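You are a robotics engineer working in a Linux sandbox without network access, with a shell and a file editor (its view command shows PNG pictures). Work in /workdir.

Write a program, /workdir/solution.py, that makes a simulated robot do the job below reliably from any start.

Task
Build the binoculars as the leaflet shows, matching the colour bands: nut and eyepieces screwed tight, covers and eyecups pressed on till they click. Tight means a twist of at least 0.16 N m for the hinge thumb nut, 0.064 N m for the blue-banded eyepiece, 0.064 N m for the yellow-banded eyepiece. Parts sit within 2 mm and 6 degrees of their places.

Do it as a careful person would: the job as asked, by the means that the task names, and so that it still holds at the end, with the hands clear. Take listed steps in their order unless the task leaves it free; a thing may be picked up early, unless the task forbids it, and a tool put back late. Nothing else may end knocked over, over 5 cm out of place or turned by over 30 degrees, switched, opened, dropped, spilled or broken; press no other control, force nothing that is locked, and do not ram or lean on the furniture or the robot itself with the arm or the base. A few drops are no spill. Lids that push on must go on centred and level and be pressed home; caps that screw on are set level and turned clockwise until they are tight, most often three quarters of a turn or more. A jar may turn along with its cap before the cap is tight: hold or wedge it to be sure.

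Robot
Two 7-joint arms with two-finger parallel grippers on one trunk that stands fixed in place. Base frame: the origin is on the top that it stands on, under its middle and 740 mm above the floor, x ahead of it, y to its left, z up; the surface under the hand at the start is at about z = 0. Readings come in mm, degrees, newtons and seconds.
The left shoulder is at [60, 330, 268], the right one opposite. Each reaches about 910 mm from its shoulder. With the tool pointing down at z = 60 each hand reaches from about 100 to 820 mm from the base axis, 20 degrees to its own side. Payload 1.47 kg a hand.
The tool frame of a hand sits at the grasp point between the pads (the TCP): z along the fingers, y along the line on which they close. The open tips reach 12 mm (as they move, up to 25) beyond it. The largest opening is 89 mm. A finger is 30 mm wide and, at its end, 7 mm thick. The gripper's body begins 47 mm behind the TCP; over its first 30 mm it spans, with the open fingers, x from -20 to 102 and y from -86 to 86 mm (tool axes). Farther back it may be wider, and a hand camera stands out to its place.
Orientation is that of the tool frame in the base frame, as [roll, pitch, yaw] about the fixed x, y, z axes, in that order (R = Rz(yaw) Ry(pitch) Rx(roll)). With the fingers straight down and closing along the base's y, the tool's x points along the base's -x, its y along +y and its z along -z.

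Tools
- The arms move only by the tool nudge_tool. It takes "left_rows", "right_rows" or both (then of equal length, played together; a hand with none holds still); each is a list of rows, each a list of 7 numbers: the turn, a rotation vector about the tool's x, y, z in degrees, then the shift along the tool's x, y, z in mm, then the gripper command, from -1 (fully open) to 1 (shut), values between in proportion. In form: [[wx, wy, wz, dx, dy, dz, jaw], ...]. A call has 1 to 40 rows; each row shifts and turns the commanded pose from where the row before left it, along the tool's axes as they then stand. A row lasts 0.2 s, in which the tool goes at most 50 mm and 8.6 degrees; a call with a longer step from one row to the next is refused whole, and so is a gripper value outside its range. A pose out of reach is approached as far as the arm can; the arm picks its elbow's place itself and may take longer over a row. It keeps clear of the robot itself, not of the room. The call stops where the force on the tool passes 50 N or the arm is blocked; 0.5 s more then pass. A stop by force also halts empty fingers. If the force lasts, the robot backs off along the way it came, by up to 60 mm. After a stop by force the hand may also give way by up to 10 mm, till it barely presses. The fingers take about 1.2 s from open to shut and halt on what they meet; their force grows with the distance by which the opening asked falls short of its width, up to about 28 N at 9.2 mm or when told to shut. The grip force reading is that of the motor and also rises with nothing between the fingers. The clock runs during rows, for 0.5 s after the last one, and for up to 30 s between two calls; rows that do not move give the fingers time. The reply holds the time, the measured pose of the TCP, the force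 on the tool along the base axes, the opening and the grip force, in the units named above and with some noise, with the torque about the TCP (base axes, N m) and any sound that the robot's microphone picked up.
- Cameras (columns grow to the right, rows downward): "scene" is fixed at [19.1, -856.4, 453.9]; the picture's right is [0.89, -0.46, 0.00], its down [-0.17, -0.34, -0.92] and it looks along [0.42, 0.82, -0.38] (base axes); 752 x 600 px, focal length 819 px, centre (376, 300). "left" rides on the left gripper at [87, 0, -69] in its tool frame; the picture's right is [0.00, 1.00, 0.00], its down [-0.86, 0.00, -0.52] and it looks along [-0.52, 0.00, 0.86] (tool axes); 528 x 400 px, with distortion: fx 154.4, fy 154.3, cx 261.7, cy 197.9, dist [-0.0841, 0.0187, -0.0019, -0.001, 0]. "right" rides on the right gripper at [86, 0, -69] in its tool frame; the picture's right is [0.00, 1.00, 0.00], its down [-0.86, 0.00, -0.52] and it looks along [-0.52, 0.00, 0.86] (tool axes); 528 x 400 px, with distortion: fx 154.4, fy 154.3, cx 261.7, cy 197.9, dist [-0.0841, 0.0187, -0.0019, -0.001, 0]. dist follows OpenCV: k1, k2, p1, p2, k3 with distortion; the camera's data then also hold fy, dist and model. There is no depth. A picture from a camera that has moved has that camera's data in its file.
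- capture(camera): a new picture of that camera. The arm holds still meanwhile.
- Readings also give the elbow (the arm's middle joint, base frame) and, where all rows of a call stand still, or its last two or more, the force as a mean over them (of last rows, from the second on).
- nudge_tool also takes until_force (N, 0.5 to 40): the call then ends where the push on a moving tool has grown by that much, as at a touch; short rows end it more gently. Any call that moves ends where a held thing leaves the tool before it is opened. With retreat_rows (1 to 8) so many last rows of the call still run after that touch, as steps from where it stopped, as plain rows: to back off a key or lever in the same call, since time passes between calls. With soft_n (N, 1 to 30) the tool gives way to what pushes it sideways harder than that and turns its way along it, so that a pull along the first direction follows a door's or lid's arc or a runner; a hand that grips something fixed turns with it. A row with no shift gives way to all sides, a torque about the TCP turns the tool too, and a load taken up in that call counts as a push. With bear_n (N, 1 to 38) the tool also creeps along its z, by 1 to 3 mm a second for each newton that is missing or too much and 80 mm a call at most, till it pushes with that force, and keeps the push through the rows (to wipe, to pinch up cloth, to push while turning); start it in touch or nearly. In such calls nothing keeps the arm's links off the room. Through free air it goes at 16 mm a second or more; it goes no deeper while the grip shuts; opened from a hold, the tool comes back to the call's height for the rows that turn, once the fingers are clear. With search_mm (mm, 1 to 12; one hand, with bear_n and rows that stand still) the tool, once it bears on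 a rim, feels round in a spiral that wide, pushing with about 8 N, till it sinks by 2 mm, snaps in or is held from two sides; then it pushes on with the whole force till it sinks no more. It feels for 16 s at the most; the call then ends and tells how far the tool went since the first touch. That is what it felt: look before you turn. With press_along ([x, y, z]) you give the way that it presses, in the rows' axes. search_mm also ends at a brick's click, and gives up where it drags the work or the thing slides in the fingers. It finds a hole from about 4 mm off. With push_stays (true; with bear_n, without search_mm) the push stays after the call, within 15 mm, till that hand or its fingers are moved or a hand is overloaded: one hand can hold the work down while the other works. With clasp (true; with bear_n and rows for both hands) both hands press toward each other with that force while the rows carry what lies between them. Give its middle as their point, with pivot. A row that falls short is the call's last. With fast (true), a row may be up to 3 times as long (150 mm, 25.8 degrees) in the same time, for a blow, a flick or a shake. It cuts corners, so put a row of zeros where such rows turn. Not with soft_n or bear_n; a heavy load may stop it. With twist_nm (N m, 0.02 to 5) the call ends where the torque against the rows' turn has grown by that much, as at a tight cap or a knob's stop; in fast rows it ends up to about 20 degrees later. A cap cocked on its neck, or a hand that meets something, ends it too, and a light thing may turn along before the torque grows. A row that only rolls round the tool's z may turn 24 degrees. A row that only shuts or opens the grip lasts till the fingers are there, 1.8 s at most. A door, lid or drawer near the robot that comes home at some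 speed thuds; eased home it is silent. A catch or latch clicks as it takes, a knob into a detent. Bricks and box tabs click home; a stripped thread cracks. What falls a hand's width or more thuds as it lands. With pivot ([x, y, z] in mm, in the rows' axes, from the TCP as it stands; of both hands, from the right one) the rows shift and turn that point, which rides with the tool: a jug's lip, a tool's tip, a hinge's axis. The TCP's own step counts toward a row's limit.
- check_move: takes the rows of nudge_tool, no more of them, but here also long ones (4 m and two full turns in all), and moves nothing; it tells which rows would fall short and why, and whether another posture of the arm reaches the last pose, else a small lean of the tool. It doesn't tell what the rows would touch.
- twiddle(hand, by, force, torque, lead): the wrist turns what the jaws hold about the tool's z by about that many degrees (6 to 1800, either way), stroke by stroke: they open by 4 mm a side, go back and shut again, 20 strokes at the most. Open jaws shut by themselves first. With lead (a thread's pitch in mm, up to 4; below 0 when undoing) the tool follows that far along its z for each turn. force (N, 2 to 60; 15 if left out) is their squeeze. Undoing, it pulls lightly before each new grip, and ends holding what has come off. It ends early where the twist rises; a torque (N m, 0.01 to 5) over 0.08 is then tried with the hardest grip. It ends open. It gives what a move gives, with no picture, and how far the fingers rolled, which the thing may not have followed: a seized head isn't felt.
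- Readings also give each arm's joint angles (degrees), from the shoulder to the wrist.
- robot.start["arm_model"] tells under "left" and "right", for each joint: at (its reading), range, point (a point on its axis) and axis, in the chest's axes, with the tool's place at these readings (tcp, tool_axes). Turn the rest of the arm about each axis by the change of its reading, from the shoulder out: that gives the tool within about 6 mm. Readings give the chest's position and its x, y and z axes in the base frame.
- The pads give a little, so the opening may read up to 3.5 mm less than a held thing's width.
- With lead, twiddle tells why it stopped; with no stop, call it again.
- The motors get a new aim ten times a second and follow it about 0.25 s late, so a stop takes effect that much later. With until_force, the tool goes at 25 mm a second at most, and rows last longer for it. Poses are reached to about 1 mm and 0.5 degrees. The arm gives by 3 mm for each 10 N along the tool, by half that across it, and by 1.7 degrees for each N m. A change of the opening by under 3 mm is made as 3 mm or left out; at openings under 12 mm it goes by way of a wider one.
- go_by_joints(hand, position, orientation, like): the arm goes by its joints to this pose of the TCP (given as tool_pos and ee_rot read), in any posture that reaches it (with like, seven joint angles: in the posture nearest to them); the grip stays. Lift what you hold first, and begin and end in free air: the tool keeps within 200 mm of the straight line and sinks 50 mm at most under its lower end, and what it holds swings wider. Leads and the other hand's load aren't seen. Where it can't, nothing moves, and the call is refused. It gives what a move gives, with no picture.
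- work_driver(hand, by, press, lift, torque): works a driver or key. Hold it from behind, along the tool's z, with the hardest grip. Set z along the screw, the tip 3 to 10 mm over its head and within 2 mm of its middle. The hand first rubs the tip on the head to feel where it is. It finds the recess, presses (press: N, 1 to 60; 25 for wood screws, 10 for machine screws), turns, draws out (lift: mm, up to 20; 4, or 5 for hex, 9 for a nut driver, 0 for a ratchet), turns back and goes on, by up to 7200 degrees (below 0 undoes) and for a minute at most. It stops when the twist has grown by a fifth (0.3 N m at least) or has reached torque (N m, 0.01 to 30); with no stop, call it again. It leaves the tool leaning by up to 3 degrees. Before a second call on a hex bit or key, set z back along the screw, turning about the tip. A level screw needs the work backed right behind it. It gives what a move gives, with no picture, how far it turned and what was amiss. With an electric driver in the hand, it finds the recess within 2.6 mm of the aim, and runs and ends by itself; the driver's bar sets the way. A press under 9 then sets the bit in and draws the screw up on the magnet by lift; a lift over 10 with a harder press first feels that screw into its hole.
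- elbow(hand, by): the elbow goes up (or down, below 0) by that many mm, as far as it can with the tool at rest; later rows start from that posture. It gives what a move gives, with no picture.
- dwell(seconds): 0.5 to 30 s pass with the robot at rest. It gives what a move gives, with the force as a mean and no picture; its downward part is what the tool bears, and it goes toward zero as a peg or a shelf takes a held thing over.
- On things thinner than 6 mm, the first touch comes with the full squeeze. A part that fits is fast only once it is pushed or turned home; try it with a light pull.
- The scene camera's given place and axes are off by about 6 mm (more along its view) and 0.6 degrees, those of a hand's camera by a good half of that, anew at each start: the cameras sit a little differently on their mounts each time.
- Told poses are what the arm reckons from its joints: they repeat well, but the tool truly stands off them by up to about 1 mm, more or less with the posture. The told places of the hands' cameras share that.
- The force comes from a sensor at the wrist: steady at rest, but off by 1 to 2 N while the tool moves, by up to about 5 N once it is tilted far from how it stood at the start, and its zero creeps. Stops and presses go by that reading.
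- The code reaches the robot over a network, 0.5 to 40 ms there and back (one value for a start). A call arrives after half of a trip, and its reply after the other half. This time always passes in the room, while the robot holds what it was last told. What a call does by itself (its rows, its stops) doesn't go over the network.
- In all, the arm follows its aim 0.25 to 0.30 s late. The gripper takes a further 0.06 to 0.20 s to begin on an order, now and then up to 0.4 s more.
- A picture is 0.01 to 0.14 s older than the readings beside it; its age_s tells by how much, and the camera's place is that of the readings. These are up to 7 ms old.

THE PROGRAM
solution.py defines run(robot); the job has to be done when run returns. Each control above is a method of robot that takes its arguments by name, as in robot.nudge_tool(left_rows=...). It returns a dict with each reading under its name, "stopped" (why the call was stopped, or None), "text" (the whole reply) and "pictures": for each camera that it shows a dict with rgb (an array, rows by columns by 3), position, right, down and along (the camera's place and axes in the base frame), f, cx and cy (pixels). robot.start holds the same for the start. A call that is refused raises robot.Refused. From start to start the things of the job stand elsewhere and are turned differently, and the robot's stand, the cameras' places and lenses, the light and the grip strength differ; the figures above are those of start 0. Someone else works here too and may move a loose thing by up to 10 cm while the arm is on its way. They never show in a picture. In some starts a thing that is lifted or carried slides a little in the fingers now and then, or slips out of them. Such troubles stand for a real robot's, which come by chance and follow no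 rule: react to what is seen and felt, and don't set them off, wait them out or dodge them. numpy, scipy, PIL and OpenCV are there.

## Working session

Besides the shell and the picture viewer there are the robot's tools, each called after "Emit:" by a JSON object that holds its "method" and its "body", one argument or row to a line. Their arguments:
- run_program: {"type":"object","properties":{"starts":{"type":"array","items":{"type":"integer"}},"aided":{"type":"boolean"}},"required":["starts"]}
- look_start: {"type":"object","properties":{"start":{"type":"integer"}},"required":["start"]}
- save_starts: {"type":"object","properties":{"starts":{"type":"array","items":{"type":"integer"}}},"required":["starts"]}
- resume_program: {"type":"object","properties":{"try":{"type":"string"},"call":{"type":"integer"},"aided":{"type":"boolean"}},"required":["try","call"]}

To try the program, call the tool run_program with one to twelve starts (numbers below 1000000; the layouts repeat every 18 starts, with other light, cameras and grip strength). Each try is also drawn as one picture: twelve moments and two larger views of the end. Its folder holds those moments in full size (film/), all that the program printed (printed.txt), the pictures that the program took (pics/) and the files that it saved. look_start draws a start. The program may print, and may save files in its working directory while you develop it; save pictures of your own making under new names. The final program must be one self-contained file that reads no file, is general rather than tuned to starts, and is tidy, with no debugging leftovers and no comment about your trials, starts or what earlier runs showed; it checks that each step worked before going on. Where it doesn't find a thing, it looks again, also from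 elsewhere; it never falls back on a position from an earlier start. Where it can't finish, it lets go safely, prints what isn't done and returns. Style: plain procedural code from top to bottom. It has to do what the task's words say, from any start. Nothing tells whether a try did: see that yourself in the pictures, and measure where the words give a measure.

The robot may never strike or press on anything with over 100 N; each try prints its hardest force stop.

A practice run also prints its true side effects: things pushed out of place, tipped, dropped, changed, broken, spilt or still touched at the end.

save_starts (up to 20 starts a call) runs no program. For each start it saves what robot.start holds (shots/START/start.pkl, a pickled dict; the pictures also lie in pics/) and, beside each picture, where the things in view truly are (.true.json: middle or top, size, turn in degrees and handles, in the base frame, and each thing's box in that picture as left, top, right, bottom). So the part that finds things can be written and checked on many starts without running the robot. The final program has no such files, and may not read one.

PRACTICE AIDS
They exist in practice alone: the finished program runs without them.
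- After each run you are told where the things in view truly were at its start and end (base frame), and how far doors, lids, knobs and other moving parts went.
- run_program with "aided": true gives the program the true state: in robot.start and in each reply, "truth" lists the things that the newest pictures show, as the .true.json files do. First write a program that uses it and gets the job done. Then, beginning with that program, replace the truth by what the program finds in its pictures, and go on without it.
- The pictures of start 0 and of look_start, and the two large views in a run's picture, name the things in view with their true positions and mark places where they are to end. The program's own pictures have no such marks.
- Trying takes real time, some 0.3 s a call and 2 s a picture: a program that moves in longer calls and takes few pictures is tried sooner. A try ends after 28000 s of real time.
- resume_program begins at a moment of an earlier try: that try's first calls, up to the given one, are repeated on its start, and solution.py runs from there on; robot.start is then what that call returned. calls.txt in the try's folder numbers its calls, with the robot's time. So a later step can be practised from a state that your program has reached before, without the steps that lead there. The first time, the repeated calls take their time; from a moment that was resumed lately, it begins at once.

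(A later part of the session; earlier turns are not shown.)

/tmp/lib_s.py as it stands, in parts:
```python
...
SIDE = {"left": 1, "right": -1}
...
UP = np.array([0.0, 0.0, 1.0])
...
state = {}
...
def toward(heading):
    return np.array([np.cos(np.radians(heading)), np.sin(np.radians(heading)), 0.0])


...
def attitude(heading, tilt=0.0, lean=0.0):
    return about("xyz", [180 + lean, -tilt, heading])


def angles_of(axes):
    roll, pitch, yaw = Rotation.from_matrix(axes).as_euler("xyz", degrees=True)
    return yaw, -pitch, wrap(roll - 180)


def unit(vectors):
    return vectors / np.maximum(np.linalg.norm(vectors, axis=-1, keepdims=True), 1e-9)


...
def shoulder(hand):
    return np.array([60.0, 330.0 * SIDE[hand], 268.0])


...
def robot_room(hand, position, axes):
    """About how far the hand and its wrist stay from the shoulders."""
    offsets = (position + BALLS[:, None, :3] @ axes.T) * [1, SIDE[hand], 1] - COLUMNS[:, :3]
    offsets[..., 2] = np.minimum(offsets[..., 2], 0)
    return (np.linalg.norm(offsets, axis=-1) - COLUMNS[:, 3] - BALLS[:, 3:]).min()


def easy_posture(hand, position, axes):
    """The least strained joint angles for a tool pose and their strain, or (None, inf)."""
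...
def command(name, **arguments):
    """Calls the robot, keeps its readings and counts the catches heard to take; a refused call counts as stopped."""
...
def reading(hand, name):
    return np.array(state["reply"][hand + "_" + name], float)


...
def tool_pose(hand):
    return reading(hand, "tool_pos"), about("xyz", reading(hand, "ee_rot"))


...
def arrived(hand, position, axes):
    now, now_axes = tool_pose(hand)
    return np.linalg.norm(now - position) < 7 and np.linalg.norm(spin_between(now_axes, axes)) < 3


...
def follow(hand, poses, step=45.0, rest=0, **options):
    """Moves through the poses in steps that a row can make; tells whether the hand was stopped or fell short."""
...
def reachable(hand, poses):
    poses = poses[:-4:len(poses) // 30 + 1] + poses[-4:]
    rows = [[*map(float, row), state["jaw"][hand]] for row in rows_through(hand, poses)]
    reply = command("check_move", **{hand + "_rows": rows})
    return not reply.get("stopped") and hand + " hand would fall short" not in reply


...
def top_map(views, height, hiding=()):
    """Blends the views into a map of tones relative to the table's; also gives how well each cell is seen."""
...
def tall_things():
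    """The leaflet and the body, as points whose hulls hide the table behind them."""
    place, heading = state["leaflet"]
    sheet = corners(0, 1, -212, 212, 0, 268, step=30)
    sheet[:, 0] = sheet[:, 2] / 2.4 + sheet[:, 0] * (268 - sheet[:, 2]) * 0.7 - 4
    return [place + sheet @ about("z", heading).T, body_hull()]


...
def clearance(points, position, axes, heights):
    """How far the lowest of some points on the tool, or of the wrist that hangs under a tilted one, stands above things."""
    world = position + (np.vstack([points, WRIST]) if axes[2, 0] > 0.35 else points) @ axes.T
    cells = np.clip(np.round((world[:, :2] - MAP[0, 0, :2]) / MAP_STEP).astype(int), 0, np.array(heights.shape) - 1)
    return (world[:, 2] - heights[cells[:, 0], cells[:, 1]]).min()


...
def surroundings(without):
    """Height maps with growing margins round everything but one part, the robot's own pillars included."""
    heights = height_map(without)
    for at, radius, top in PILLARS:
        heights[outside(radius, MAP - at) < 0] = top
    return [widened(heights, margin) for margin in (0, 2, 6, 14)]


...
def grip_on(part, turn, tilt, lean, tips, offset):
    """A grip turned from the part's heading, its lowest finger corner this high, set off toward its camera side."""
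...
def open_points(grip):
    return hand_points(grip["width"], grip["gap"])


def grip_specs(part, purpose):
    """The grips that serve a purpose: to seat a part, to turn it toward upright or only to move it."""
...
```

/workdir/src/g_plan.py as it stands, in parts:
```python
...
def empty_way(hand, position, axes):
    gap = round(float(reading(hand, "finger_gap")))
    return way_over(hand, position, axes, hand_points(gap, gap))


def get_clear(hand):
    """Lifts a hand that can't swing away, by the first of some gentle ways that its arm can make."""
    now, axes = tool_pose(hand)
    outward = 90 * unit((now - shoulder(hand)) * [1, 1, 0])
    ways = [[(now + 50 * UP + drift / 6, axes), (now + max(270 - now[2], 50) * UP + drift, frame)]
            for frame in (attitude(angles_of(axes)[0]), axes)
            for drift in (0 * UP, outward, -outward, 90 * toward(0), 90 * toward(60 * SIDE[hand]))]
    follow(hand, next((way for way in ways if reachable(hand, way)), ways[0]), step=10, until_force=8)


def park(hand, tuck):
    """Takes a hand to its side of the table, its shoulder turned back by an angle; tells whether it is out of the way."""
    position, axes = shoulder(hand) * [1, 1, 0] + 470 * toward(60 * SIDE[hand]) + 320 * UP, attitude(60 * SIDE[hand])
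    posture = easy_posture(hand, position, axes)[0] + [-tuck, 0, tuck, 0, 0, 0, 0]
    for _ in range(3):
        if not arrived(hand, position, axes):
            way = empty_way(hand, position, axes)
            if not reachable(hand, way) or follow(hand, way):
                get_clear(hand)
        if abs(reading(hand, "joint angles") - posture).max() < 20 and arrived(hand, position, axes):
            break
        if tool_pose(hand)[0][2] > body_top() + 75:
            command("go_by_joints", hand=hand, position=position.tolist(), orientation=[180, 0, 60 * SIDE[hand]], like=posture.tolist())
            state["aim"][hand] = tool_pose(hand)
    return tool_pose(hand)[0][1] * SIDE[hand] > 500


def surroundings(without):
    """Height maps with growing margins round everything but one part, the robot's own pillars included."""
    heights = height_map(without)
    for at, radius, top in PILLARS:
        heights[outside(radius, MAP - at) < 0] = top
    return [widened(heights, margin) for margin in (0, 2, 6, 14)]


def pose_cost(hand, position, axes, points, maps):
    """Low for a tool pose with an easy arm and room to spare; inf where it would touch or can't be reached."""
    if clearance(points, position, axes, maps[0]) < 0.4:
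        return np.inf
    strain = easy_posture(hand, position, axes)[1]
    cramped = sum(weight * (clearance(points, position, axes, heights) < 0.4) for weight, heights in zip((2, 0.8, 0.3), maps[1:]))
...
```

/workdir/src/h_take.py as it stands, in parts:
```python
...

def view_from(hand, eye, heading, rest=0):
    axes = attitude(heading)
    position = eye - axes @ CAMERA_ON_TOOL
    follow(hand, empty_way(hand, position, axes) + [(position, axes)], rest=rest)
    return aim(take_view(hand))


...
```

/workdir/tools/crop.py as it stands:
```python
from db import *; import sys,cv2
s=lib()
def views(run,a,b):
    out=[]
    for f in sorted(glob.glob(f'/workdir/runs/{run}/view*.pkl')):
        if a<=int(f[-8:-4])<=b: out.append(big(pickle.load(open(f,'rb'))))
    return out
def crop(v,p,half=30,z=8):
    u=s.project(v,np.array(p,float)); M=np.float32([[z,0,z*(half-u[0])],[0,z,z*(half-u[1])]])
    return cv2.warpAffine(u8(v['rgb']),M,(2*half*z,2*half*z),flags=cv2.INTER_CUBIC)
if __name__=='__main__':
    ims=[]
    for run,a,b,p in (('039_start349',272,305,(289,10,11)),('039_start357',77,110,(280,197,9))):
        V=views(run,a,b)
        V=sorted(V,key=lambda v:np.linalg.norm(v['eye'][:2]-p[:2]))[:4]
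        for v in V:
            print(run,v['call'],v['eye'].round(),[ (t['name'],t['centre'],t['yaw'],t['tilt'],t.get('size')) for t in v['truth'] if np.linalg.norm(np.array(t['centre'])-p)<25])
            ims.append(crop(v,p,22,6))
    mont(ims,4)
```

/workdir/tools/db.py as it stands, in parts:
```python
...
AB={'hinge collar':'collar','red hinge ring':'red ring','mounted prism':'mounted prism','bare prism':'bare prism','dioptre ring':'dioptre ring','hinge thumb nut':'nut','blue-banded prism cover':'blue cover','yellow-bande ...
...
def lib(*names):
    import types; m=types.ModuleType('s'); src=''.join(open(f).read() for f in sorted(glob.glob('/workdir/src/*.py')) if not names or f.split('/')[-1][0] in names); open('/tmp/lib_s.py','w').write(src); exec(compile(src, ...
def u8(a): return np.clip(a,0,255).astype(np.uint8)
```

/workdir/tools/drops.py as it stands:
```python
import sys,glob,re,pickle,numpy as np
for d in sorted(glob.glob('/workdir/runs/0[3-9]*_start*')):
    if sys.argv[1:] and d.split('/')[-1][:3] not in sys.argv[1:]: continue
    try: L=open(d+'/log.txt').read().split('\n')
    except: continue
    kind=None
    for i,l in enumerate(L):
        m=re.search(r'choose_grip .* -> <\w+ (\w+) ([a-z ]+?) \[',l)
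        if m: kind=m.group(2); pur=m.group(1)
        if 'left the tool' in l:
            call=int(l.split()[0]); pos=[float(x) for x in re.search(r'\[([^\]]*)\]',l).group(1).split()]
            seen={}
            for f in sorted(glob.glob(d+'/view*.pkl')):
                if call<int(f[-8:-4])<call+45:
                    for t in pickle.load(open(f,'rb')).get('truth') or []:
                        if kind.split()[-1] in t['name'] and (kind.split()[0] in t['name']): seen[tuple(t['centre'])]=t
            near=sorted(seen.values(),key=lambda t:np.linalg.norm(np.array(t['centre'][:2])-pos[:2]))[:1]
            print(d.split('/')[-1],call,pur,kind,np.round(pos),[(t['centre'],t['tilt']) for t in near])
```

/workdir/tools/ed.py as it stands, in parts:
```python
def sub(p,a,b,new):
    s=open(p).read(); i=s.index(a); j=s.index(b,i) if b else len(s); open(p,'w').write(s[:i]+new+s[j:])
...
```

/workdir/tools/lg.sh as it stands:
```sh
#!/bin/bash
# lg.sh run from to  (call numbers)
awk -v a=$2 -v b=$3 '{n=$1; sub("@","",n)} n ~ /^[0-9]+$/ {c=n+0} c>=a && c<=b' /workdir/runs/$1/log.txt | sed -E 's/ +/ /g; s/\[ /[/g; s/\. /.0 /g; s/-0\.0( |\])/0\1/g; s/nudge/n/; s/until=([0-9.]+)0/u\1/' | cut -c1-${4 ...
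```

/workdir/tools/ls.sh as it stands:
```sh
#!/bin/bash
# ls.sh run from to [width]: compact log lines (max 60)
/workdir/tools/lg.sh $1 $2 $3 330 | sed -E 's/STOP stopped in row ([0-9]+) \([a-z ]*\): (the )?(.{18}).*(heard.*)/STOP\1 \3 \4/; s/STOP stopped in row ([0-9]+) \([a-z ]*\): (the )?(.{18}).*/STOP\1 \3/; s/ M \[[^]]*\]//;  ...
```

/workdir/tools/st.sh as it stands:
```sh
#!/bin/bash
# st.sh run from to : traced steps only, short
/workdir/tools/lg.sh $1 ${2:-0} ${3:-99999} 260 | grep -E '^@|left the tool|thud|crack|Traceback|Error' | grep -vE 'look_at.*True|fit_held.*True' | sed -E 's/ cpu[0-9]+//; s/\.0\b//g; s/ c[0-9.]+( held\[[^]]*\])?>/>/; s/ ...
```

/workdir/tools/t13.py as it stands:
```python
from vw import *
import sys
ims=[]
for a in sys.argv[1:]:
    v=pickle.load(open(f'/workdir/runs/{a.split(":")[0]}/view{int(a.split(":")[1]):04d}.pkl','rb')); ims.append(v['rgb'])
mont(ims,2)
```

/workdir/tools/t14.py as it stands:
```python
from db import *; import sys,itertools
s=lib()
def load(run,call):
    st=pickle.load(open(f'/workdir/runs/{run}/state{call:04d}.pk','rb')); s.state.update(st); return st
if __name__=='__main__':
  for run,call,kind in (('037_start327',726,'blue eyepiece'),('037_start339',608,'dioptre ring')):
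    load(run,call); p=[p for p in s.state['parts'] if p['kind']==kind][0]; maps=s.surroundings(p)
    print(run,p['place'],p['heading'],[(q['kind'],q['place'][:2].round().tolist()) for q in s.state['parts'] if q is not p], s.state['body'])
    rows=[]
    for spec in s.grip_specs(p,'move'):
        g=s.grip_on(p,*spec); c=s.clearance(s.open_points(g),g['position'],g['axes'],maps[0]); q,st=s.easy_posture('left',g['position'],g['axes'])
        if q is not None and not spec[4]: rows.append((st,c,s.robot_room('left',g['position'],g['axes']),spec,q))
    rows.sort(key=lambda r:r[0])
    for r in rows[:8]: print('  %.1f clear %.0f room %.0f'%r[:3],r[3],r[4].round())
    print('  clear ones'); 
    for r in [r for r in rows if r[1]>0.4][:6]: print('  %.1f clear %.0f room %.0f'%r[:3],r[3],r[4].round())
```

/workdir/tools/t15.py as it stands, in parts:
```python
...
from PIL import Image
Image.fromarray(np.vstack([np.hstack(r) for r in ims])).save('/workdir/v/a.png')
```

```bash
cd /workdir; cat > tools/t16.py <<'E'
from crop import *
import t14
run,st,a,b=sys.argv[1],int(sys.argv[2]),int(sys.argv[3]),int(sys.argv[4])
s.state.update(pickle.load(open(f'/workdir/runs/{run}/state{st:04d}.pk','rb')))
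V=[v for v in views(run,a,b) if v['tag']=='view_from']; print(len(V),s.state['body'],s.state['leaflet'])
print([(p['kind'],p['place'][:2].round().tolist()) for p in s.state['parts']])
T={(t['name'],tuple(t['centre']),t['tilt']) for v in V for t in v['truth'] or []}
print(sorted(t for t in T if t[1][2]<40 and t[0] in AB))
tone,seen=s.top_map(V,s.LOW_MAP,s.tall_things())
L,r,y=np.moveaxis(tone,-1,0); im=np.stack([L+r/2+y/3,L-r/2+y/3,L-2*y/3],-1); im=u8(140*np.exp(im))
sn=u8(np.repeat((np.log10(seen+1e-7)+6)[...,None]*50,3,-1))
out=np.vstack([im[::-1,::-1],sn[::-1,::-1]]); cv2.imwrite('/workdir/v/a.png',cv2.resize(out,None,fx=1.3,fy=1.3)[...,::-1])
E
cd tools; python3 t16.py 039_start332 535 545 581; cd ..; tools/ls.sh 039_start332 483 504 200; tools/ls.sh 039_start332 540 546 200
```

```text
14 [216.27 100.2    0.  ] [array([410.,  38.,   0.]), np.float64(-3.0)]
[('eyecup', [119.0, 82.0]), ('eyecup', [258.0, -178.0]), ('blue eyepiece', [285.0, 12.0]), ('dioptre ring', [310.0, 278.0]), ('dioptre ring', [336.0, -171.0]), ('yellow cover', [139.0, -167.0]), ('yellow eyepiece', [293.0, -82.0])]
[('blue-banded eyepiece', (278.0, 7.0, 12.0), 90), ('dioptre ring', (310.0, 278.0, 5.0), 0), ('dioptre ring', (335.0, -171.0, 5.0), 0), ('rubber eyecup', (120.0, 81.0, 9.0), 0), ('rubber eyecup', (258.0, -177.0, 9.0), 0), ('yellow-banded eyepiece', (292.0, -82.0, 12.0), 90), ('yellow-banded prism cover', (138.0, -167.0, 29.0), 90)]
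@483 862s take <left turn blue cover [205.3 472.1] 130 spec[0 -30 0 13 -3] c1.3 held[-24.9 0 25.3]> -> True
 485 864s l n3 [206.7 470.4 52.5] [129.8 -29.7 0 ] F [-0.4 0.1 -0.2] gap 59.2 
 486 872s l n40 [403 -237.1 242.4] [-54.3 55.7 0.1] F [-0.9 -0.3 0.3] gap 59.2 q [-100 -18 160 123 6 -15 3] 
 487 874s l n7 [355.2 -292.3 96.9] [-64.4 60.2 -0.1] F [-1.6 -0.4 0.6] gap 59.2 
 488 878s l n14 u4 [355.8 -290.2 45.6] [-64.4 60.2 -0.1] F [-1.3 -0.2 0.7] gap 59.2 
 489 881s l n20 u2.5 [356.2 -290.9 34.7] [-64.3 60.2 -0.2] F [-1.7 -0.5 1.8] gap 59.2 STOP14 force on the tool 
 truth let_go blue-banded prism cover [360, -299, 36] 115 0 in tool [5.6 0.1 7.1]
 491 882s l n1 [356.2 -290.9 34.6] [-64.3 60.2 -0.2] F [-1.5 -0.3 1.2] gap 70 
 492 884s l n5 [356.2 -291.3 90.2] [-64.2 59.8 -0.3] F [-1.4 -0.5 1.3] gap 70 
@492 884s put_down [0 46 59.2] -> True
 SHORT left row 17, 18, 19, 20, 21 (row 17: joint 1, 6 at its end (1 is at the shoulder); short by 27 mm and 3 degrees; another posture of the arm reaches the last pose)
 SHORT left row 2 (row 2: the arm is stretched; short by 68 mm and 32 degrees; no clear posture reaches the last pose from here; it does with the tool turned by [-14, -7, 0] degrees about the base axe
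 SHORT left row 2 (row 2: the arm is stretched; short by 99 mm and 39 degrees; no clear posture reaches the last pose from here)
 SHORT left row 2 (row 2: the arm is stretched; short by 48 mm and 19 degrees; another posture of the arm reaches the last pose)
 SHORT left row 2 (row 2: the arm is stretched; short by 89 mm and 35 degrees; no clear posture reaches the last pose from here; it does with the tool turned by [-10, -28, 0] degrees about the base ax
 SHORT left row 2 (row 2: the arm is stretched; short by 64 mm and 26 degrees; another posture of the arm reaches the last pose)
 500 892s l n19 u8 [356.6 -291.3 269.7] [-64.2 59.9 -0.4] F [-1.5 -0.3 1.2] gap 70 
@500 892s get_clear left -> None
 501 896s l go_by0 [296.7 736.7 320.8] [59.9 -0.1 0.3] F [-0.1 0.5 -0.5] gap 70 q [-113 -3 52 104 2 78 -2] 
 502 898s r go_by0 [294.9 -736.9 319.8] [-60.1 0.1 0 ] F [-0.1 -0.2 -1.3] gap 31.9 q [-73 -2 13 104 0 78 0] 
@503 898s choose_grip blue cover [0 46 59.2] [0] -> <right seat blue cover [360 -300.] -155 spec[90 0 0 21 0] c0.6>
 504 899s r n1 [294.8 -736.9 319.8] [-60.1 0.1 0 ] F [-0.1 -0.2 -1.2] gap 70.8 
@540 966s choose_grip yellow cover [0 -46 59.2] [0] -> <left turn yellow cover [138.5 -166.7] 323 spec[0 -30 0 13 -3] c0.4>
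 541 967s l n1 [294.8 737 319.6] [59.9 0.3 0.1] F [-0.1 0.7 -0.2] gap 70 
 542 976s l n40 [140.2 -167.4 148 ] [-37.5 -29.8 -0.5] F [-0.4 1.4 -0.1] gap 70 q [34 42 52 90 -10 84 50] 
 truth look_at yellow-banded prism cover [138, -167, 29] -15 90 in tool [57.4 0.1 104.3]
@543 976s look_at -> False
 looked <yellow cover [124.3 -161.6] 533 fit0.94 sup0.00 p90 r0>
 545 982s l n14 u8 [140.4 -167.3 270 ] [-37.5 -0.1 -0.2] F [0.1 0.7 -0.1] gap 70 
@545 982s get_clear left -> None
 546 984s l n1 [140.5 -167.3 270 ] [-37.5 -0.1 -0.2] F [-0.1 0.9 0 ] gap 88.9 
```

View /workdir/v/a.png

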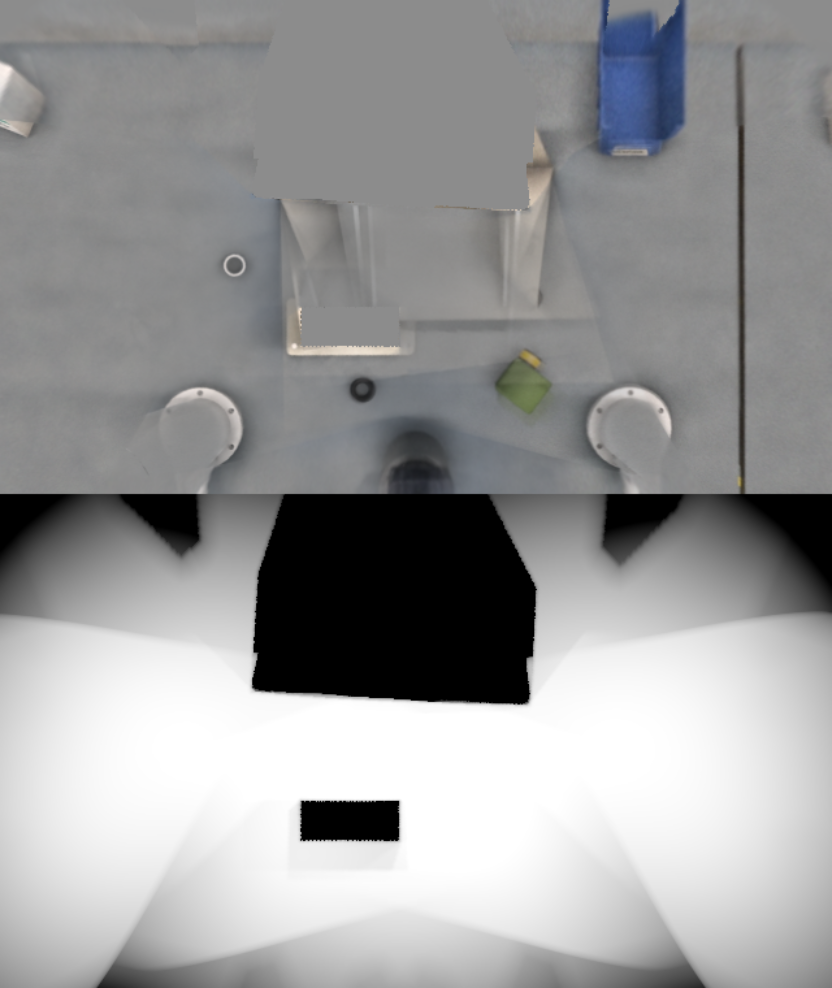

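```bash
cd /workdir/tools; ls ../runs/039_start332/view05[4-8]*.pkl | sed 's/.*view//;s/.pkl//' | tr '\n' ' '; python3 t13.py 039_start332:556 039_start332:558 039_start332:579 039_start332:16; cat ../runs/039_start332/printed.txt | tail -3 | cut -c1-600
```

```text
0543 0548 0550 0552 0554 0556 0558 0560 0569 0571 0573 0575 0577 0579 0581 Not done: blue eyepiece not fitted, yellow eyepiece not fitted, dioptre ring not fitted, dioptre ring not fitted, eyecup not fitted, eyecup not fitted
```

View /workdir/v/a.png

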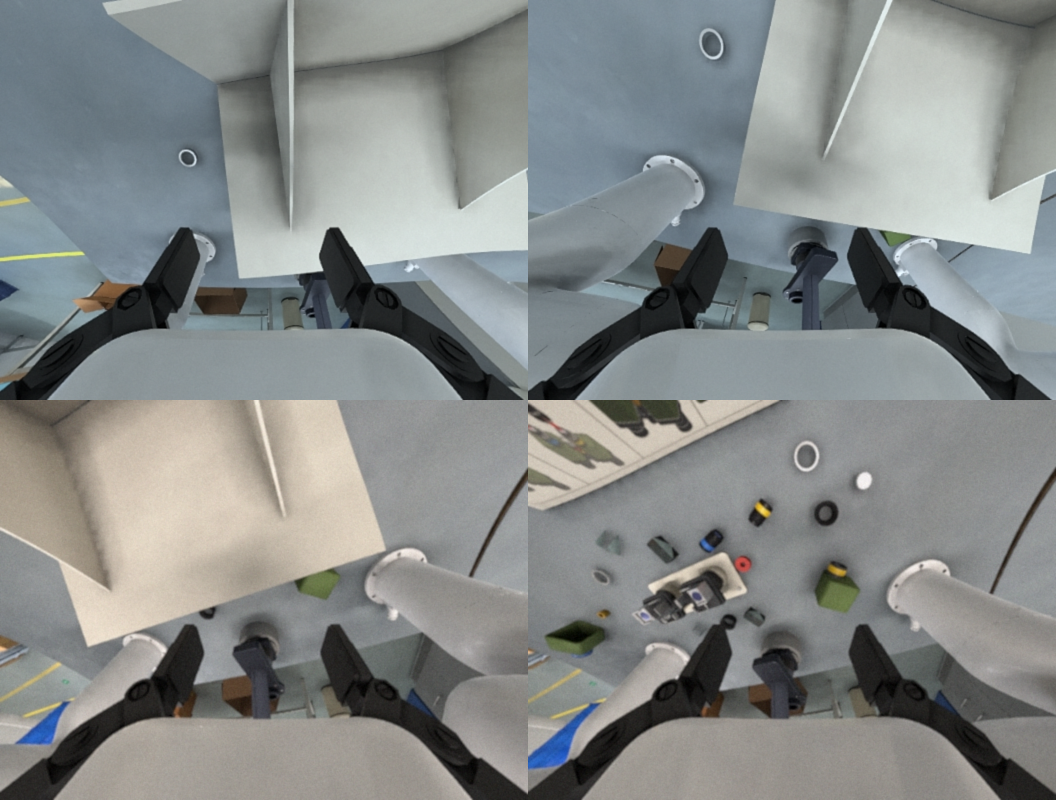

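```bash
cd /workdir/tools; python3 - <<'E'
import pickle,glob
last={}
for f in sorted(glob.glob('/workdir/runs/039_start332/view*.pkl')):
    v=pickle.load(open(f,'rb'))
    for t in v['truth'] or []:
        if 'leaf' in t['name'] or 'swab' in t['name']:
            k=(t['centre'],t['yaw'],t['tilt'],t['size'])
            if last.get(t['name'],(0,))[0]!=k: print(v['call'],t['name'],k,'prev seen',last.get(t['name'],(0,0))[1])
            last[t['name']]=(k,v['call'])
E
python3 t13.py 039_start332:490 039_start332:506 039_start332:517 039_start332:543; cd ..; tools/ls.sh 039_start332 535 552 170
```

```text
14 binocular leaflet ([506.0, 33.0, 133.0], -93.0, 0, [420.0, 193.0, 265.0]) prev seen 0
29 sealed swab pack ([565.0, 500.0, 25.0], -82.0, 0, [160.0, 70.0, 50.0]) prev seen 0
506 sealed swab pack ([573.0, 662.0, 25.0], -112.0, 0, [160.0, 70.0, 50.0]) prev seen 483
517 binocular leaflet ([493.0, 226.0, 133.0], -81.0, 0, [420.0, 193.0, 265.0]) prev seen 452
543 binocular leaflet ([293.0, -88.0, 95.0], -82.0, 99, [420.0, 193.0, 265.0]) prev seen 527
548 binocular leaflet ([328.0, -17.0, 99.0], -82.0, 89, [420.0, 193.0, 265.0]) prev seen 543
560 binocular leaflet ([336.0, -25.0, 97.0], -82.0, 90, [420.0, 193.0, 265.0]) prev seen 558
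569 binocular leaflet ([330.0, 0.0, 93.0], -90.0, 92, [420.0, 193.0, 265.0]) prev seen 560
581 binocular leaflet ([333.0, 3.0, 91.0], -91.0, 92, [420.0, 193.0, 265.0]) prev seen 579
591 binocular leaflet ([336.0, 4.0, 90.0], -92.0, 93, [420.0, 193.0, 265.0]) prev seen 581
598 binocular leaflet ([360.0, -6.0, 89.0], -98.0, 108, [420.0, 193.0, 265.0]) prev seen 591
604 binocular leaflet ([402.0, -32.0, 76.0], -84.0, 99, [420.0, 193.0, 265.0]) prev seen 598
614 binocular leaflet ([391.0, 24.0, 36.0], -97.0, 114, [420.0, 193.0, 265.0]) prev seen 604
704 binocular leaflet ([391.0, 23.0, 36.0], -97.0, 114, [420.0, 193.0, 265.0]) prev seen 693
988 binocular leaflet ([399.0, 44.0, 36.0], -98.0, 114, [420.0, 193.0, 265.0]) prev seen 979
 535 954s r n4 [216.3 145.4 177.6] [40.9 -0.2 0 ] F [0.2 -0.6 -1.5] gap 45.1 
@535 954s press_home right blue cover [0 46 59.2] 1 -> -1.65
@535 954s fit_held [0 46 59.2] 104 -> True
@535 954s do_step blue cover [0 46 59.2] 104 -> True
 537 962s r n35 [300.1 -736.7 321.4] [-59.9 0 -0.2] F [0 -0.6 -1 ] gap 45.1 q [-50 -2 -9 103 0 78 1] 
 538 964s r go_by0 [295 -737.2 320.1] [-59.9 0 0.1] F [-0.2 -0.7 -1.2] gap 45.1 q [-102 -2 41 104 2 78 -2] 
 539 966s l go_by0 [294.6 737.1 319.8] [59.9 0.3 0.1] F [-0.1 0.7 -0.2] gap 70 q [-63 -2 3 104 0 78 0] 
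@540 966s choose_grip yellow cover [0 -46 59.2] [0] -> <left turn yellow cover [138.5 -166.7] 323 spec[0 -30 0 13 -3] c0.4>
 541 967s l n1 [294.8 737 319.6] [59.9 0.3 0.1] F [-0.1 0.7 -0.2] gap 70 
 542 976s l n40 [140.2 -167.4 148 ] [-37.5 -29.8 -0.5] F [-0.4 1.4 -0.1] gap 70 q [34 42 52 90 -10 84 50] 
 truth look_at yellow-banded prism cover [138, -167, 29] -15 90 in tool [57.4 0.1 104.3]
@543 976s look_at -> False
 looked <yellow cover [124.3 -161.6] 533 fit0.94 sup0.00 p90 r0>
 545 982s l n14 u8 [140.4 -167.3 270 ] [-37.5 -0.1 -0.2] F [0.1 0.7 -0.1] gap 70 
@545 982s get_clear left -> None
 546 984s l n1 [140.5 -167.3 270 ] [-37.5 -0.1 -0.2] F [-0.1 0.9 0 ] gap 88.9 
 547 988s l n20 [240.7 194.7 224.3] [-165.1 0.3 0.2] F [0.1 0.7 -0.5] gap 88.9 q [28 -53 7 158 6 75 -135] 
 549 992s l n18 [270.3 537 225 ] [-120.1 0.1 0.2] F [-0.1 0.3 -0.1] gap 88.9 q [-17 -39 -24 148 -15 69 -150] 
 551 995s l n10 [400 363.1 226.3] [-135 0.1 -0.2] F [-0.2 0.8 -0.2] gap 88.9 q [4 -25 -9 141 -4 64 -137] 
```

View /workdir/v/a.png

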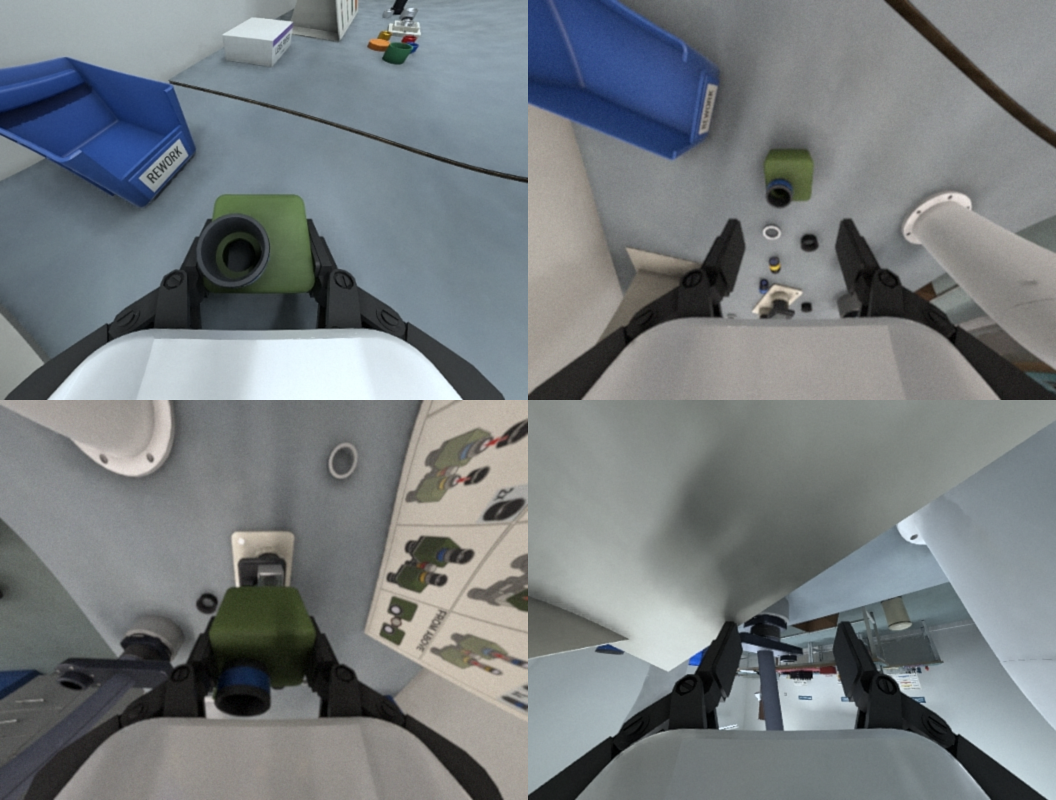

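```bash
cd /workdir; tools/st.sh 039_start339 560 1400 130 | grep -v 'take_stock\|get_clear' | head -44; ls runs/039_start339/*.pk | tr '\n' ' ' | sed 's/runs.039_start339.//g'; grep SHORT runs/039_start339/log.txt | cut -c1-190 | sed 's/[0-9]\+/N/g' | sort | uniq -c | sort -rn | head -6
```

```text
@565 1042s take -> True
@573 1058s put_down -> True
@577 1069s choose <left seat yellow eyepiece [160 -140.] -168 spec[30 0 0 22 0]>
@587 1085s take -> True
@593 1098s feel_in -> True
@612 1144s screw_tight -> True
@620 1155s touch_top left yellow eyepiece [-11 -36 123.] -> -0.24
@620 1155s push left [-11 -36 123.] 40 2 -> None
@621 1156s press_home left yellow eyepiece [-11 -36 123.] 2 -> -0.24
@621 1156s do_step yellow eyepiece [-11 -36 123.] 129 -> True
@626 1167s choose <right seat dioptre ring [378.9 -179.1] 0 spec[45 0 0 1.5 0 ]>
@636 1181s take -> True
@642 1192s feel_in -> True
@650 1201s touch_top right dioptre ring [-11 36 129.] -> 0.20
@650 1201s push right [-11 36 129.] 40 2 -> None
@651 1202s press_home right dioptre ring [-11 36 129.] 2 -> 0.20
@651 1202s do_step dioptre ring [-11 36 129.] 146 -> True
@654 1202s choose <right shove dioptre ring [114.7 253.3] 0 spec[270 -30 28 2 45]>
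@661 1222s shove <right shove dioptre ring [124.6 262.4] 0 spec[270 -30 28 2 45]> -> False
@708 1321s choose <right move dioptre ring [117.7 258.2] 0 spec[300 -30 0 1.5 7 ]>
@711 1333s look_at -> False
@753 1424s choose <right shove dioptre ring [117.8 257.6] 0 spec[90 -30 0 2 225]>
@756 1437s look_at -> False
@799 1527s choose <right move dioptre ring [118.1 258 ] 0 spec[300 -30 0 1.5 7 ]>
@802 1539s look_at -> False
@846 1631s choose <right shove dioptre ring [117.5 258.5] 0 spec[90 -30 -15 2 225]>
@854 1651s shove <right shove dioptre ring [109.4 250.3] 0 spec[90 -30 -15 2 225]> -> False
@899 1746s choose <right move dioptre ring [113.3 254.4] 0 spec[300 -30 0 1.5 0 ]>
@902 1757s look_at -> False
@946 1848s choose <right shove dioptre ring [113.8 254.1] 0 spec[270 -30 -15 2 45]>
@950 1860s look_at -> False
@995 1955s choose <right shove dioptre ring [113.5 254.3] 0 spec[270 -30 0 2 45]>
@998 1967s look_at -> False
@998 1967s do_step dioptre ring [-11 -36 129.] 146 -> False
state0059.pk state0085.pk state0111.pk state0187.pk state0226.pk state0248.pk state0274.pk state0305.pk state0324.pk state0353.pk state0372.pk state0410.pk state0429.pk state0448.pk state0483.pk state0502.pk state0550.pk state0573.pk state0621.pk state0651.pk state0998.pk       5       SHORT right row N, N (row N: the arm would meet the robot's body; short by N.N mm and N.N degrees; no clear posture reaches the last pose from here)
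      5       SHORT right row N (row N: the arm would meet the other arm; short by N.N mm and N.N degrees; no clear posture reaches the last pose from here; it does with the tool turned by [N.N, 
      1       SHORT right row N, N, N (row N: the arm would meet the robot's body; short by N.N mm and N.N degrees; another posture of the arm reaches the last pose)
      1       SHORT right row N (row N: the arm would meet the robot's body; short by N.N mm and N.N degrees; no clear posture reaches the last pose from here)
      1       SHORT right row N (row N: the arm would meet the robot's body; short by N.N mm and N.N degrees; another posture of the arm reaches the last pose)
      1       SHORT right row N (row N: the arm would meet the other arm; short by N.N mm and N.N degrees; no clear posture reaches the last pose from here; it does with the tool turned by [N.N, -
```

```bash
cd /workdir/tools; cat > t17.py <<'E'
from t14 import *
load('039_start339',651); p=[p for p in s.state['parts'] if p['kind']=='dioptre ring'][0]; maps=s.surroundings(p)
print(p['place'],s.state['body'],[(q['kind'],q['place'][:2].round().tolist()) for q in s.state['parts']])
seat=np.array([-11,-36,129.])
for hand in s.SIDE:
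  rows=[]
  for spec in s.grip_specs(p,'move'):
    if spec[2] or spec[4]: continue
    g=s.grip_on(p,*spec); c=s.clearance(s.open_points(g),g['position'],g['axes'],maps[0]); q,st=s.easy_posture(hand,g['position'],g['axes'])
    if q is not None: rows.append((st,c,s.robot_room(hand,g['position'],g['axes']),spec,q))
  rows.sort(key=lambda r:r[0]); print(hand)
  for r in rows[:7]: print('  %.1f clear %.0f room %.0f'%r[:3],r[3],r[4].round())
  print(' clear')
  for r in [r for r in rows if r[1]>0.4][:7]: print('  %.1f clear %.0f room %.0f'%r[:3],r[3],r[4].round())
E
python3 t17.py; python3 t13.py 039_start339:657 039_start339:711 >/dev/null 2>&1 || ls ../runs/039_start339/view06[5-9]* | sed 's/.*view//;s/.pkl//' | tr '\n' ' '; cd ..;  tools/ls.sh 039_start339 704 712 220
```

```text
[114.67 253.27   0.  ] [265.67  49.75   0.  ] [('eyecup', [343.0, 186.0]), ('eyecup', [410.0, 85.0]), ('dioptre ring', [115.0, 253.0])]
left
  1.1 clear -305 room 61 (90, 60, 0, 1.5, 0) [147.  33. -59. 153.  16.  73. 152.]
  1.1 clear -95 room 64 (150, 60, 0, 1.5, 0) [ -30.   34.   59.  152.  -19.   75. -152.]
  1.2 clear -319 room 55 (180, 60, 0, 1.5, 0) [ -57.   34.   62.  157.  -15.   69. -148.]
  1.2 clear -110 room 66 (120, 60, 0, 1.5, 0) [127.  37. -60. 150.  25.  79. 152.]
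  1.6 clear -328 room 40 (210, 60, 0, 1.5, 0) [ -86.   31.   65.  165.  -10.   62. -148.]
  1.7 clear -325 room 50 (60, 60, 0, 1.5, 0) [153.  18. -47. 160.  -5.  65. 164.]
  1.8 clear -328 room 34 (30, 60, 0, 1.5, 0) [-124.   89.  -64.  162.   56.   96.  104.]
 clear
  3.3 clear 2 room 46 (300, -30, 0, 1.5, 0) [118. -66. -84. 172. -58.  88.  44.]
right
  0.0 clear -305 room 61 (90, 60, 0, 1.5, 0) [ 80.  47.  -0. 133. -10. -61.   0.]
  0.0 clear -312 room 32 (90, 45, 0, 1.5, 0) [ 78.  36.   3. 134. -10. -35.   0.]
  0.1 clear -323 room 35 (0, -30, 0, 1.5, 0) [71. 43.  5. 91. 30. 59. 56.]
  0.1 clear -319 room 41 (270, -30, 0, 1.5, 0) [ 78.  31.  11. 126.  27.  -7. 148.]
  0.2 clear -203 room 22 (300, -15, 0, 1.5, 0) [ 75.  32.   9. 112.  11.  24. 132.]
  0.2 clear -328 room 25 (210, 45, 0, 1.5, 0) [  72.   74.    1.   37.   28.  103. -140.]
  0.2 clear -320 room 30 (180, 45, 0, 1.5, 0) [  58.   51.   16.   83.   32.   68. -128.]
 clear
  0.4 clear 2 room 46 (300, -30, 0, 1.5, 0) [ 49.  36.  34. 122.  19.   6. 116.]
0657 0668 0670 0672 0674 0676 0678 0680 0689 0691 0693 0695 0697 0699  704 1317s l go_by0 [295.4 736.5 319.6] [60.2 0.2 -0.2] F [0 0.8 -0.1] gap 88.8 q [-114 -4 52 104 3 78 -2] 
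 705 1319s r go_by0 [294.8 -737.2 319.9] [-60.2 -0.1 0.2] F [0.4 0.3 0.3] gap 88.8 q [-83 -2 22 104 1 78 -1] 
 706 1320s r go_by0 [294.8 -737.2 320.2] [-60.2 0 0.2] F [0.5 0.4 0.4] gap 88.8 q [-83 -2 22 104 1 78 -1] 
 707 1321s r go_by0 [294.8 -737.2 320.2] [-60.2 0 0.2] F [0.5 0.3 0.4] gap 88.8 q [-83 -2 22 104 1 78 -1] 
@708 1321s choose_grip dioptre ring [-11 -36 129.] [1] -> <right move dioptre ring [117.7 258.2] 0 spec[300 -30 0 1.5 7 ] c4.2>
 709 1323s r n1 [294.8 -737.2 320.1] [-60.2 0 0.2] F [0.4 0.3 0.4] gap 46 
 710 1332s r n40 [252.3 215.2 142.3] [-60.1 -27.1 -0.3] F [0.5 0.3 0.6] gap 46 q [16 28 53 116 2 31 121] 
 711 1333s r n7 [114 257.2 107.5] [-60.3 -29.8 -0.5] F [0.4 0.3 0.7] gap 46 
@711 1333s look_at -> False
 looked <dioptre ring [117.7 258.2] 0 fit0.86 sup0.65>
 SHORT right row 2 (row 2: the arm would meet the other arm; short by 58 mm and 15 degrees; no clear posture reaches the last pose from here; it does with the tool turned by [29, -8, 0] degrees about the
 SHORT right row 1, 2 (row 1: the arm would meet the robot's body; short by 33 mm and 0 degrees; no clear posture reaches the last pose from here)
```

```bash
cd /workdir; tools/ls.sh 039_start339 655 661 200; tools/ls.sh 039_start339 847 854 200; grep -n '^ *7\(09\|10\|11\) ' runs/039_start339/calls.txt | cut -c1-300; cd tools; python3 t13.py 039_start339:657 039_start339:850 || ls ../runs/039_start339/view08[4-5]*
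```

```text
 655 1206s r n1 [254.9 85.6 207.9] [90.2 0.1 0.1] F [0.6 0.3 0.7] gap 0 
 656 1213s r n32 [113.2 208 91.6] [-45.3 -30.1 27.9] F [0.5 0.4 0.4] gap 0 q [44 26 50 139 43 -25 90] 
 truth look_at dioptre ring [115, 254, 5] -51 0 in tool [16.2 12.7 95.9]
@657 1213s look_at -> True
 looked <dioptre ring [114.7 252.5] 0 fit0.81 sup0.58>
 658 1215s r n3 [93.7 216.7 91.6] [-45.4 -30.2 27.9] F [0.7 0.3 0.5] gap 0 
 659 1219s r n16 u4 [94.6 217.4 30.8] [-44.9 -30 28.2] F [0.7 0.2 0.3] gap 0 
 660 1221s r n30 u5 [107.2 228.5 31.1] [-44.9 -30 28.2] F [0.7 0.5 0.6] gap 0 STOP6 force on the tool 
 661 1222s r n4 [104.4 226.1 64.8] [-44.9 -29.9 28.2] F [0.7 0.5 0.3] gap 0 
@661 1222s shove <right shove dioptre ring [124.6 262.4] 0 spec[270 -30 28 2 45] c4.6> -> False
 SHORT right row 2 (row 2: the arm would meet the other arm; short by 17 mm and 4 degrees; no clear posture reaches the last pose from here; it does with the tool turned by [11, -11, 0] degrees about 
 SHORT right row 2 (row 2: the arm would meet the robot's body; short by 146 mm and 35 degrees; no clear posture reaches the last pose from here)
 847 1633s r n1 [294.9 -736.5 319.5] [-60 0.1 0.1] F [0.7 0.5 0.5] gap 0 
 848 1642s r n40 [224.4 225.3 92.3] [-46 -28.6 -14.2] F [1 0.3 0.7] gap 0 q [21 48 53 98 -7 54 111] 
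 849 1644s r n5 [153.2 247.2 92.2] [-45.2 -30 -15.3] F [0.5 0.3 0.8] gap 0 
 truth look_at dioptre ring [117, 259, 5] -50 0 in tool [14.3 -7.6 93.8]
@850 1644s look_at -> True
 looked <dioptre ring [117.5 258.3] 0 fit0.86 sup0.59>
 851 1645s r n3 [151 273.7 91.6] [-45.2 -30 -15.3] F [0.4 0.6 0.6] gap 0 
 852 1649s r n16 u4 [152.2 274.5 31.6] [-45.2 -30 -15.3] F [0.4 0.6 1 ] gap 0 
 853 1650s r n22 u5 [141.4 263.5 31.2] [-45.2 -30 -15.3] F [0.5 0.2 0.8] gap 0 STOP6 force on the tool 
 854 1651s r n4 [144.6 266.8 47.4] [-44.9 -29.8 -14.7] F [0.6 0.2 0.7] gap 0 
@854 1651s shove <right shove dioptre ring [109.4 250.3] 0 spec[90 -30 -15 2 225] c4.6> -> False
 SHORT right row 2 (row 2: the arm would meet the other arm; short by 117 mm and 23 degrees; no clear posture reaches the last pose from here; it does with the tool turned by [30, 0, 0] degrees about 
 SHORT right row 1, 2 (row 1: the arm would meet the robot's body; short by 52 mm and 0 degrees; no clear posture reaches the last pose from here)
709:709 1322.8 s nudge_tool
710:710 1331.6 s nudge_tool
711:711 1333.2 s nudge_tool
```

View /workdir/v/a.png

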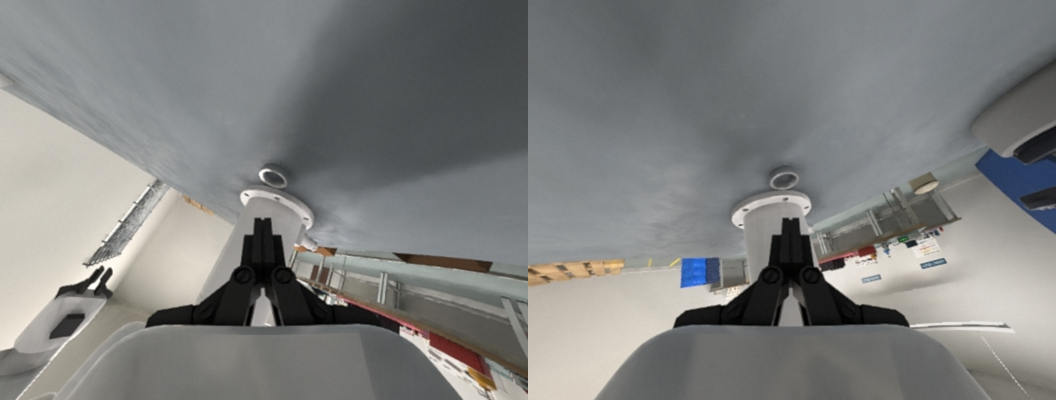

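```bash
cd /workdir; cp -r src src_039
cat tools/ed.py; cat > /tmp/e1.py <<'E'
import sys; sys.path.insert(0,'/workdir/tools')
from ed import *
sub('src/g_plan.py','def get_clear(hand):','def surroundings(without):','''def get_clear(hand):
    """Lifts a hand high over everything, by the first of some gentle ways that its arm can make."""
    now, axes = tool_pose(hand)
    outward = 90 * unit((now - shoulder(hand)) * [1, 1, 0])
    ways = [[(now + 50 * UP + drift / 6, axes), (now + max(REST_HEIGHT - now[2], 10) * UP + drift, frame)]
            for frame in (attitude(angles_of(axes)[0]), axes)
            for drift in (0 * UP, outward, -outward, 90 * toward(0), 90 * toward(60 * SIDE[hand]))]
    follow(hand, next((way for way in ways if reachable(hand, way)), ways[0]), step=10, until_force=8)


def rest_pose(hand, side):
    """A high pose to one side of the shoulder, in which the arm can change its posture with the hand all but still."""
    return shoulder(hand) * [1, 1, 0] + 470 * toward(60 * side) + REST_HEIGHT * UP, attitude(60 * side)


def go_to_rest(hand, side):
    way = empty_way(hand, *rest_pose(hand, side))
    return arrived(hand, *way[-1]) or reachable(hand, way) and not follow(hand, way)


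def park(hand, tuck):
    """Takes a hand to its side of the table, its shoulder turned back by an angle; tells whether it is out of the way."""
    for _ in range(3):
        side = next((side for side in (SIDE[hand], -SIDE[hand]) if go_to_rest(hand, side)), None)
        if side is None:
            get_clear(hand)
            side = 1 if tool_pose(hand)[0][1] > shoulder(hand)[1] else -1
        position, axes = rest_pose(hand, side)
        joints = easy_posture(hand, position, axes)[0]
        turn = joints[0] + joints[2] - tuck * (side == SIDE[hand])
        posture = np.r_[turn, joints[1], joints[0] + joints[2] - turn, joints[3:]]
        if abs(reading(hand, "joint angles") - posture).max() > 25 and tool_pose(hand)[0][2] > REST_HEIGHT - 20:
            command("go_by_joints", hand=hand, position=position.tolist(), orientation=[180, 0, 60 * side], like=posture.tolist())
            state["aim"][hand] = tool_pose(hand)
        if arrived(hand, *rest_pose(hand, SIDE[hand])):
            break
    return tool_pose(hand)[0][1] * SIDE[hand] > 500


''')
E
cd tools; python3 - <<'E'
from db import *
s=lib()
for h in s.SIDE:
  for side in (1,-1):
    for z in (320,330,340):
        print(h,side,z,s.easy_posture(h,s.shoulder(h)*[1,1,0]+470*s.toward(60*side)+z*s.UP,s.attitude(60*side)))
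E
grep -h 'go_by' ../runs/039_start3*/log.txt | sed 's/.* q //' | tr -d '[]' | awk '{print int($1/10)*10, int($3/10)*10}' | sort | uniq -c | sort -rn | head -12
```

```text
def sub(p,a,b,new):
    s=open(p).read(); i=s.index(a); j=s.index(b,i) if b else len(s); open(p,'w').write(s[:i]+new+s[j:])
def rep(p,a,b):
    s=open(p).read(); assert s.count(a)==1,(p,a,s.count(a)); open(p,'w').write(s.replace(a,b))
left 1 320 (array([-60.  ,  -1.88,   0.  , 103.94,   0.  ,  77.94,   0.  ]), np.float64(2.809128092909673e-32))
left 1 330 (array([-60.  ,  -1.83,  -0.  , 102.25,   0.  ,  79.58,   0.  ]), np.float64(1.358031912526265e-31))
left 1 340 (array([-60.  ,  -1.72,  -0.  , 100.49,   0.  ,  81.23,   0.  ]), np.float64(3.3643551287218136e-32))
left -1 320 (array([ 60.  ,  -1.88,  -0.  , 103.94,   0.  ,  77.94,   0.  ]), np.float64(2.0186470118332435e-32))
left -1 330 (array([ 60.  ,  -1.83,   0.  , 102.25,   0.  ,  79.58,   0.  ]), np.float64(1.5516325251385205e-31))
left -1 340 (array([ 60.  ,  -1.72,   0.  , 100.49,   0.  ,  81.23,   0.  ]), np.float64(4.171685327641534e-32))
right 1 320 (array([ 60.  ,  -1.88,   0.  , 103.94,  -0.  ,  77.94,   0.  ]), np.float64(1.6836107579720204e-32))
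right 1 330 (array([ 60.  ,  -1.83,   0.  , 102.25,   0.  ,  79.58,   0.  ]), np.float64(4.021563691217307e-31))
right 1 340 (array([ 60.  ,  -1.72,   0.  , 100.49,   0.  ,  81.23,   0.  ]), np.float64(3.1944064249686205e-31))
right -1 320 (array([-60.  ,  -1.88,   0.  , 103.94,  -0.  ,  77.94,   0.  ]), np.float64(2.0186470118332435e-32))
right -1 330 (array([-60.  ,  -1.83,  -0.  , 102.25,  -0.  ,  79.58,   0.  ]), np.float64(1.5516325251385205e-31))
right -1 340 (array([-60.  ,  -1.72,  -0.  , 100.49,  -0.  ,  81.23,   0.  ]), np.float64(4.171685327641534e-32))
    130 -60 0
    111 -80 20
     90 -110 50
     82 -70 10
     59 -100 40
     29 -110 40
     21 -50 0
     15 -30 -20
      6 -40 -10
      3 -70 0
      1 -80 10
      1 -40 -20
```

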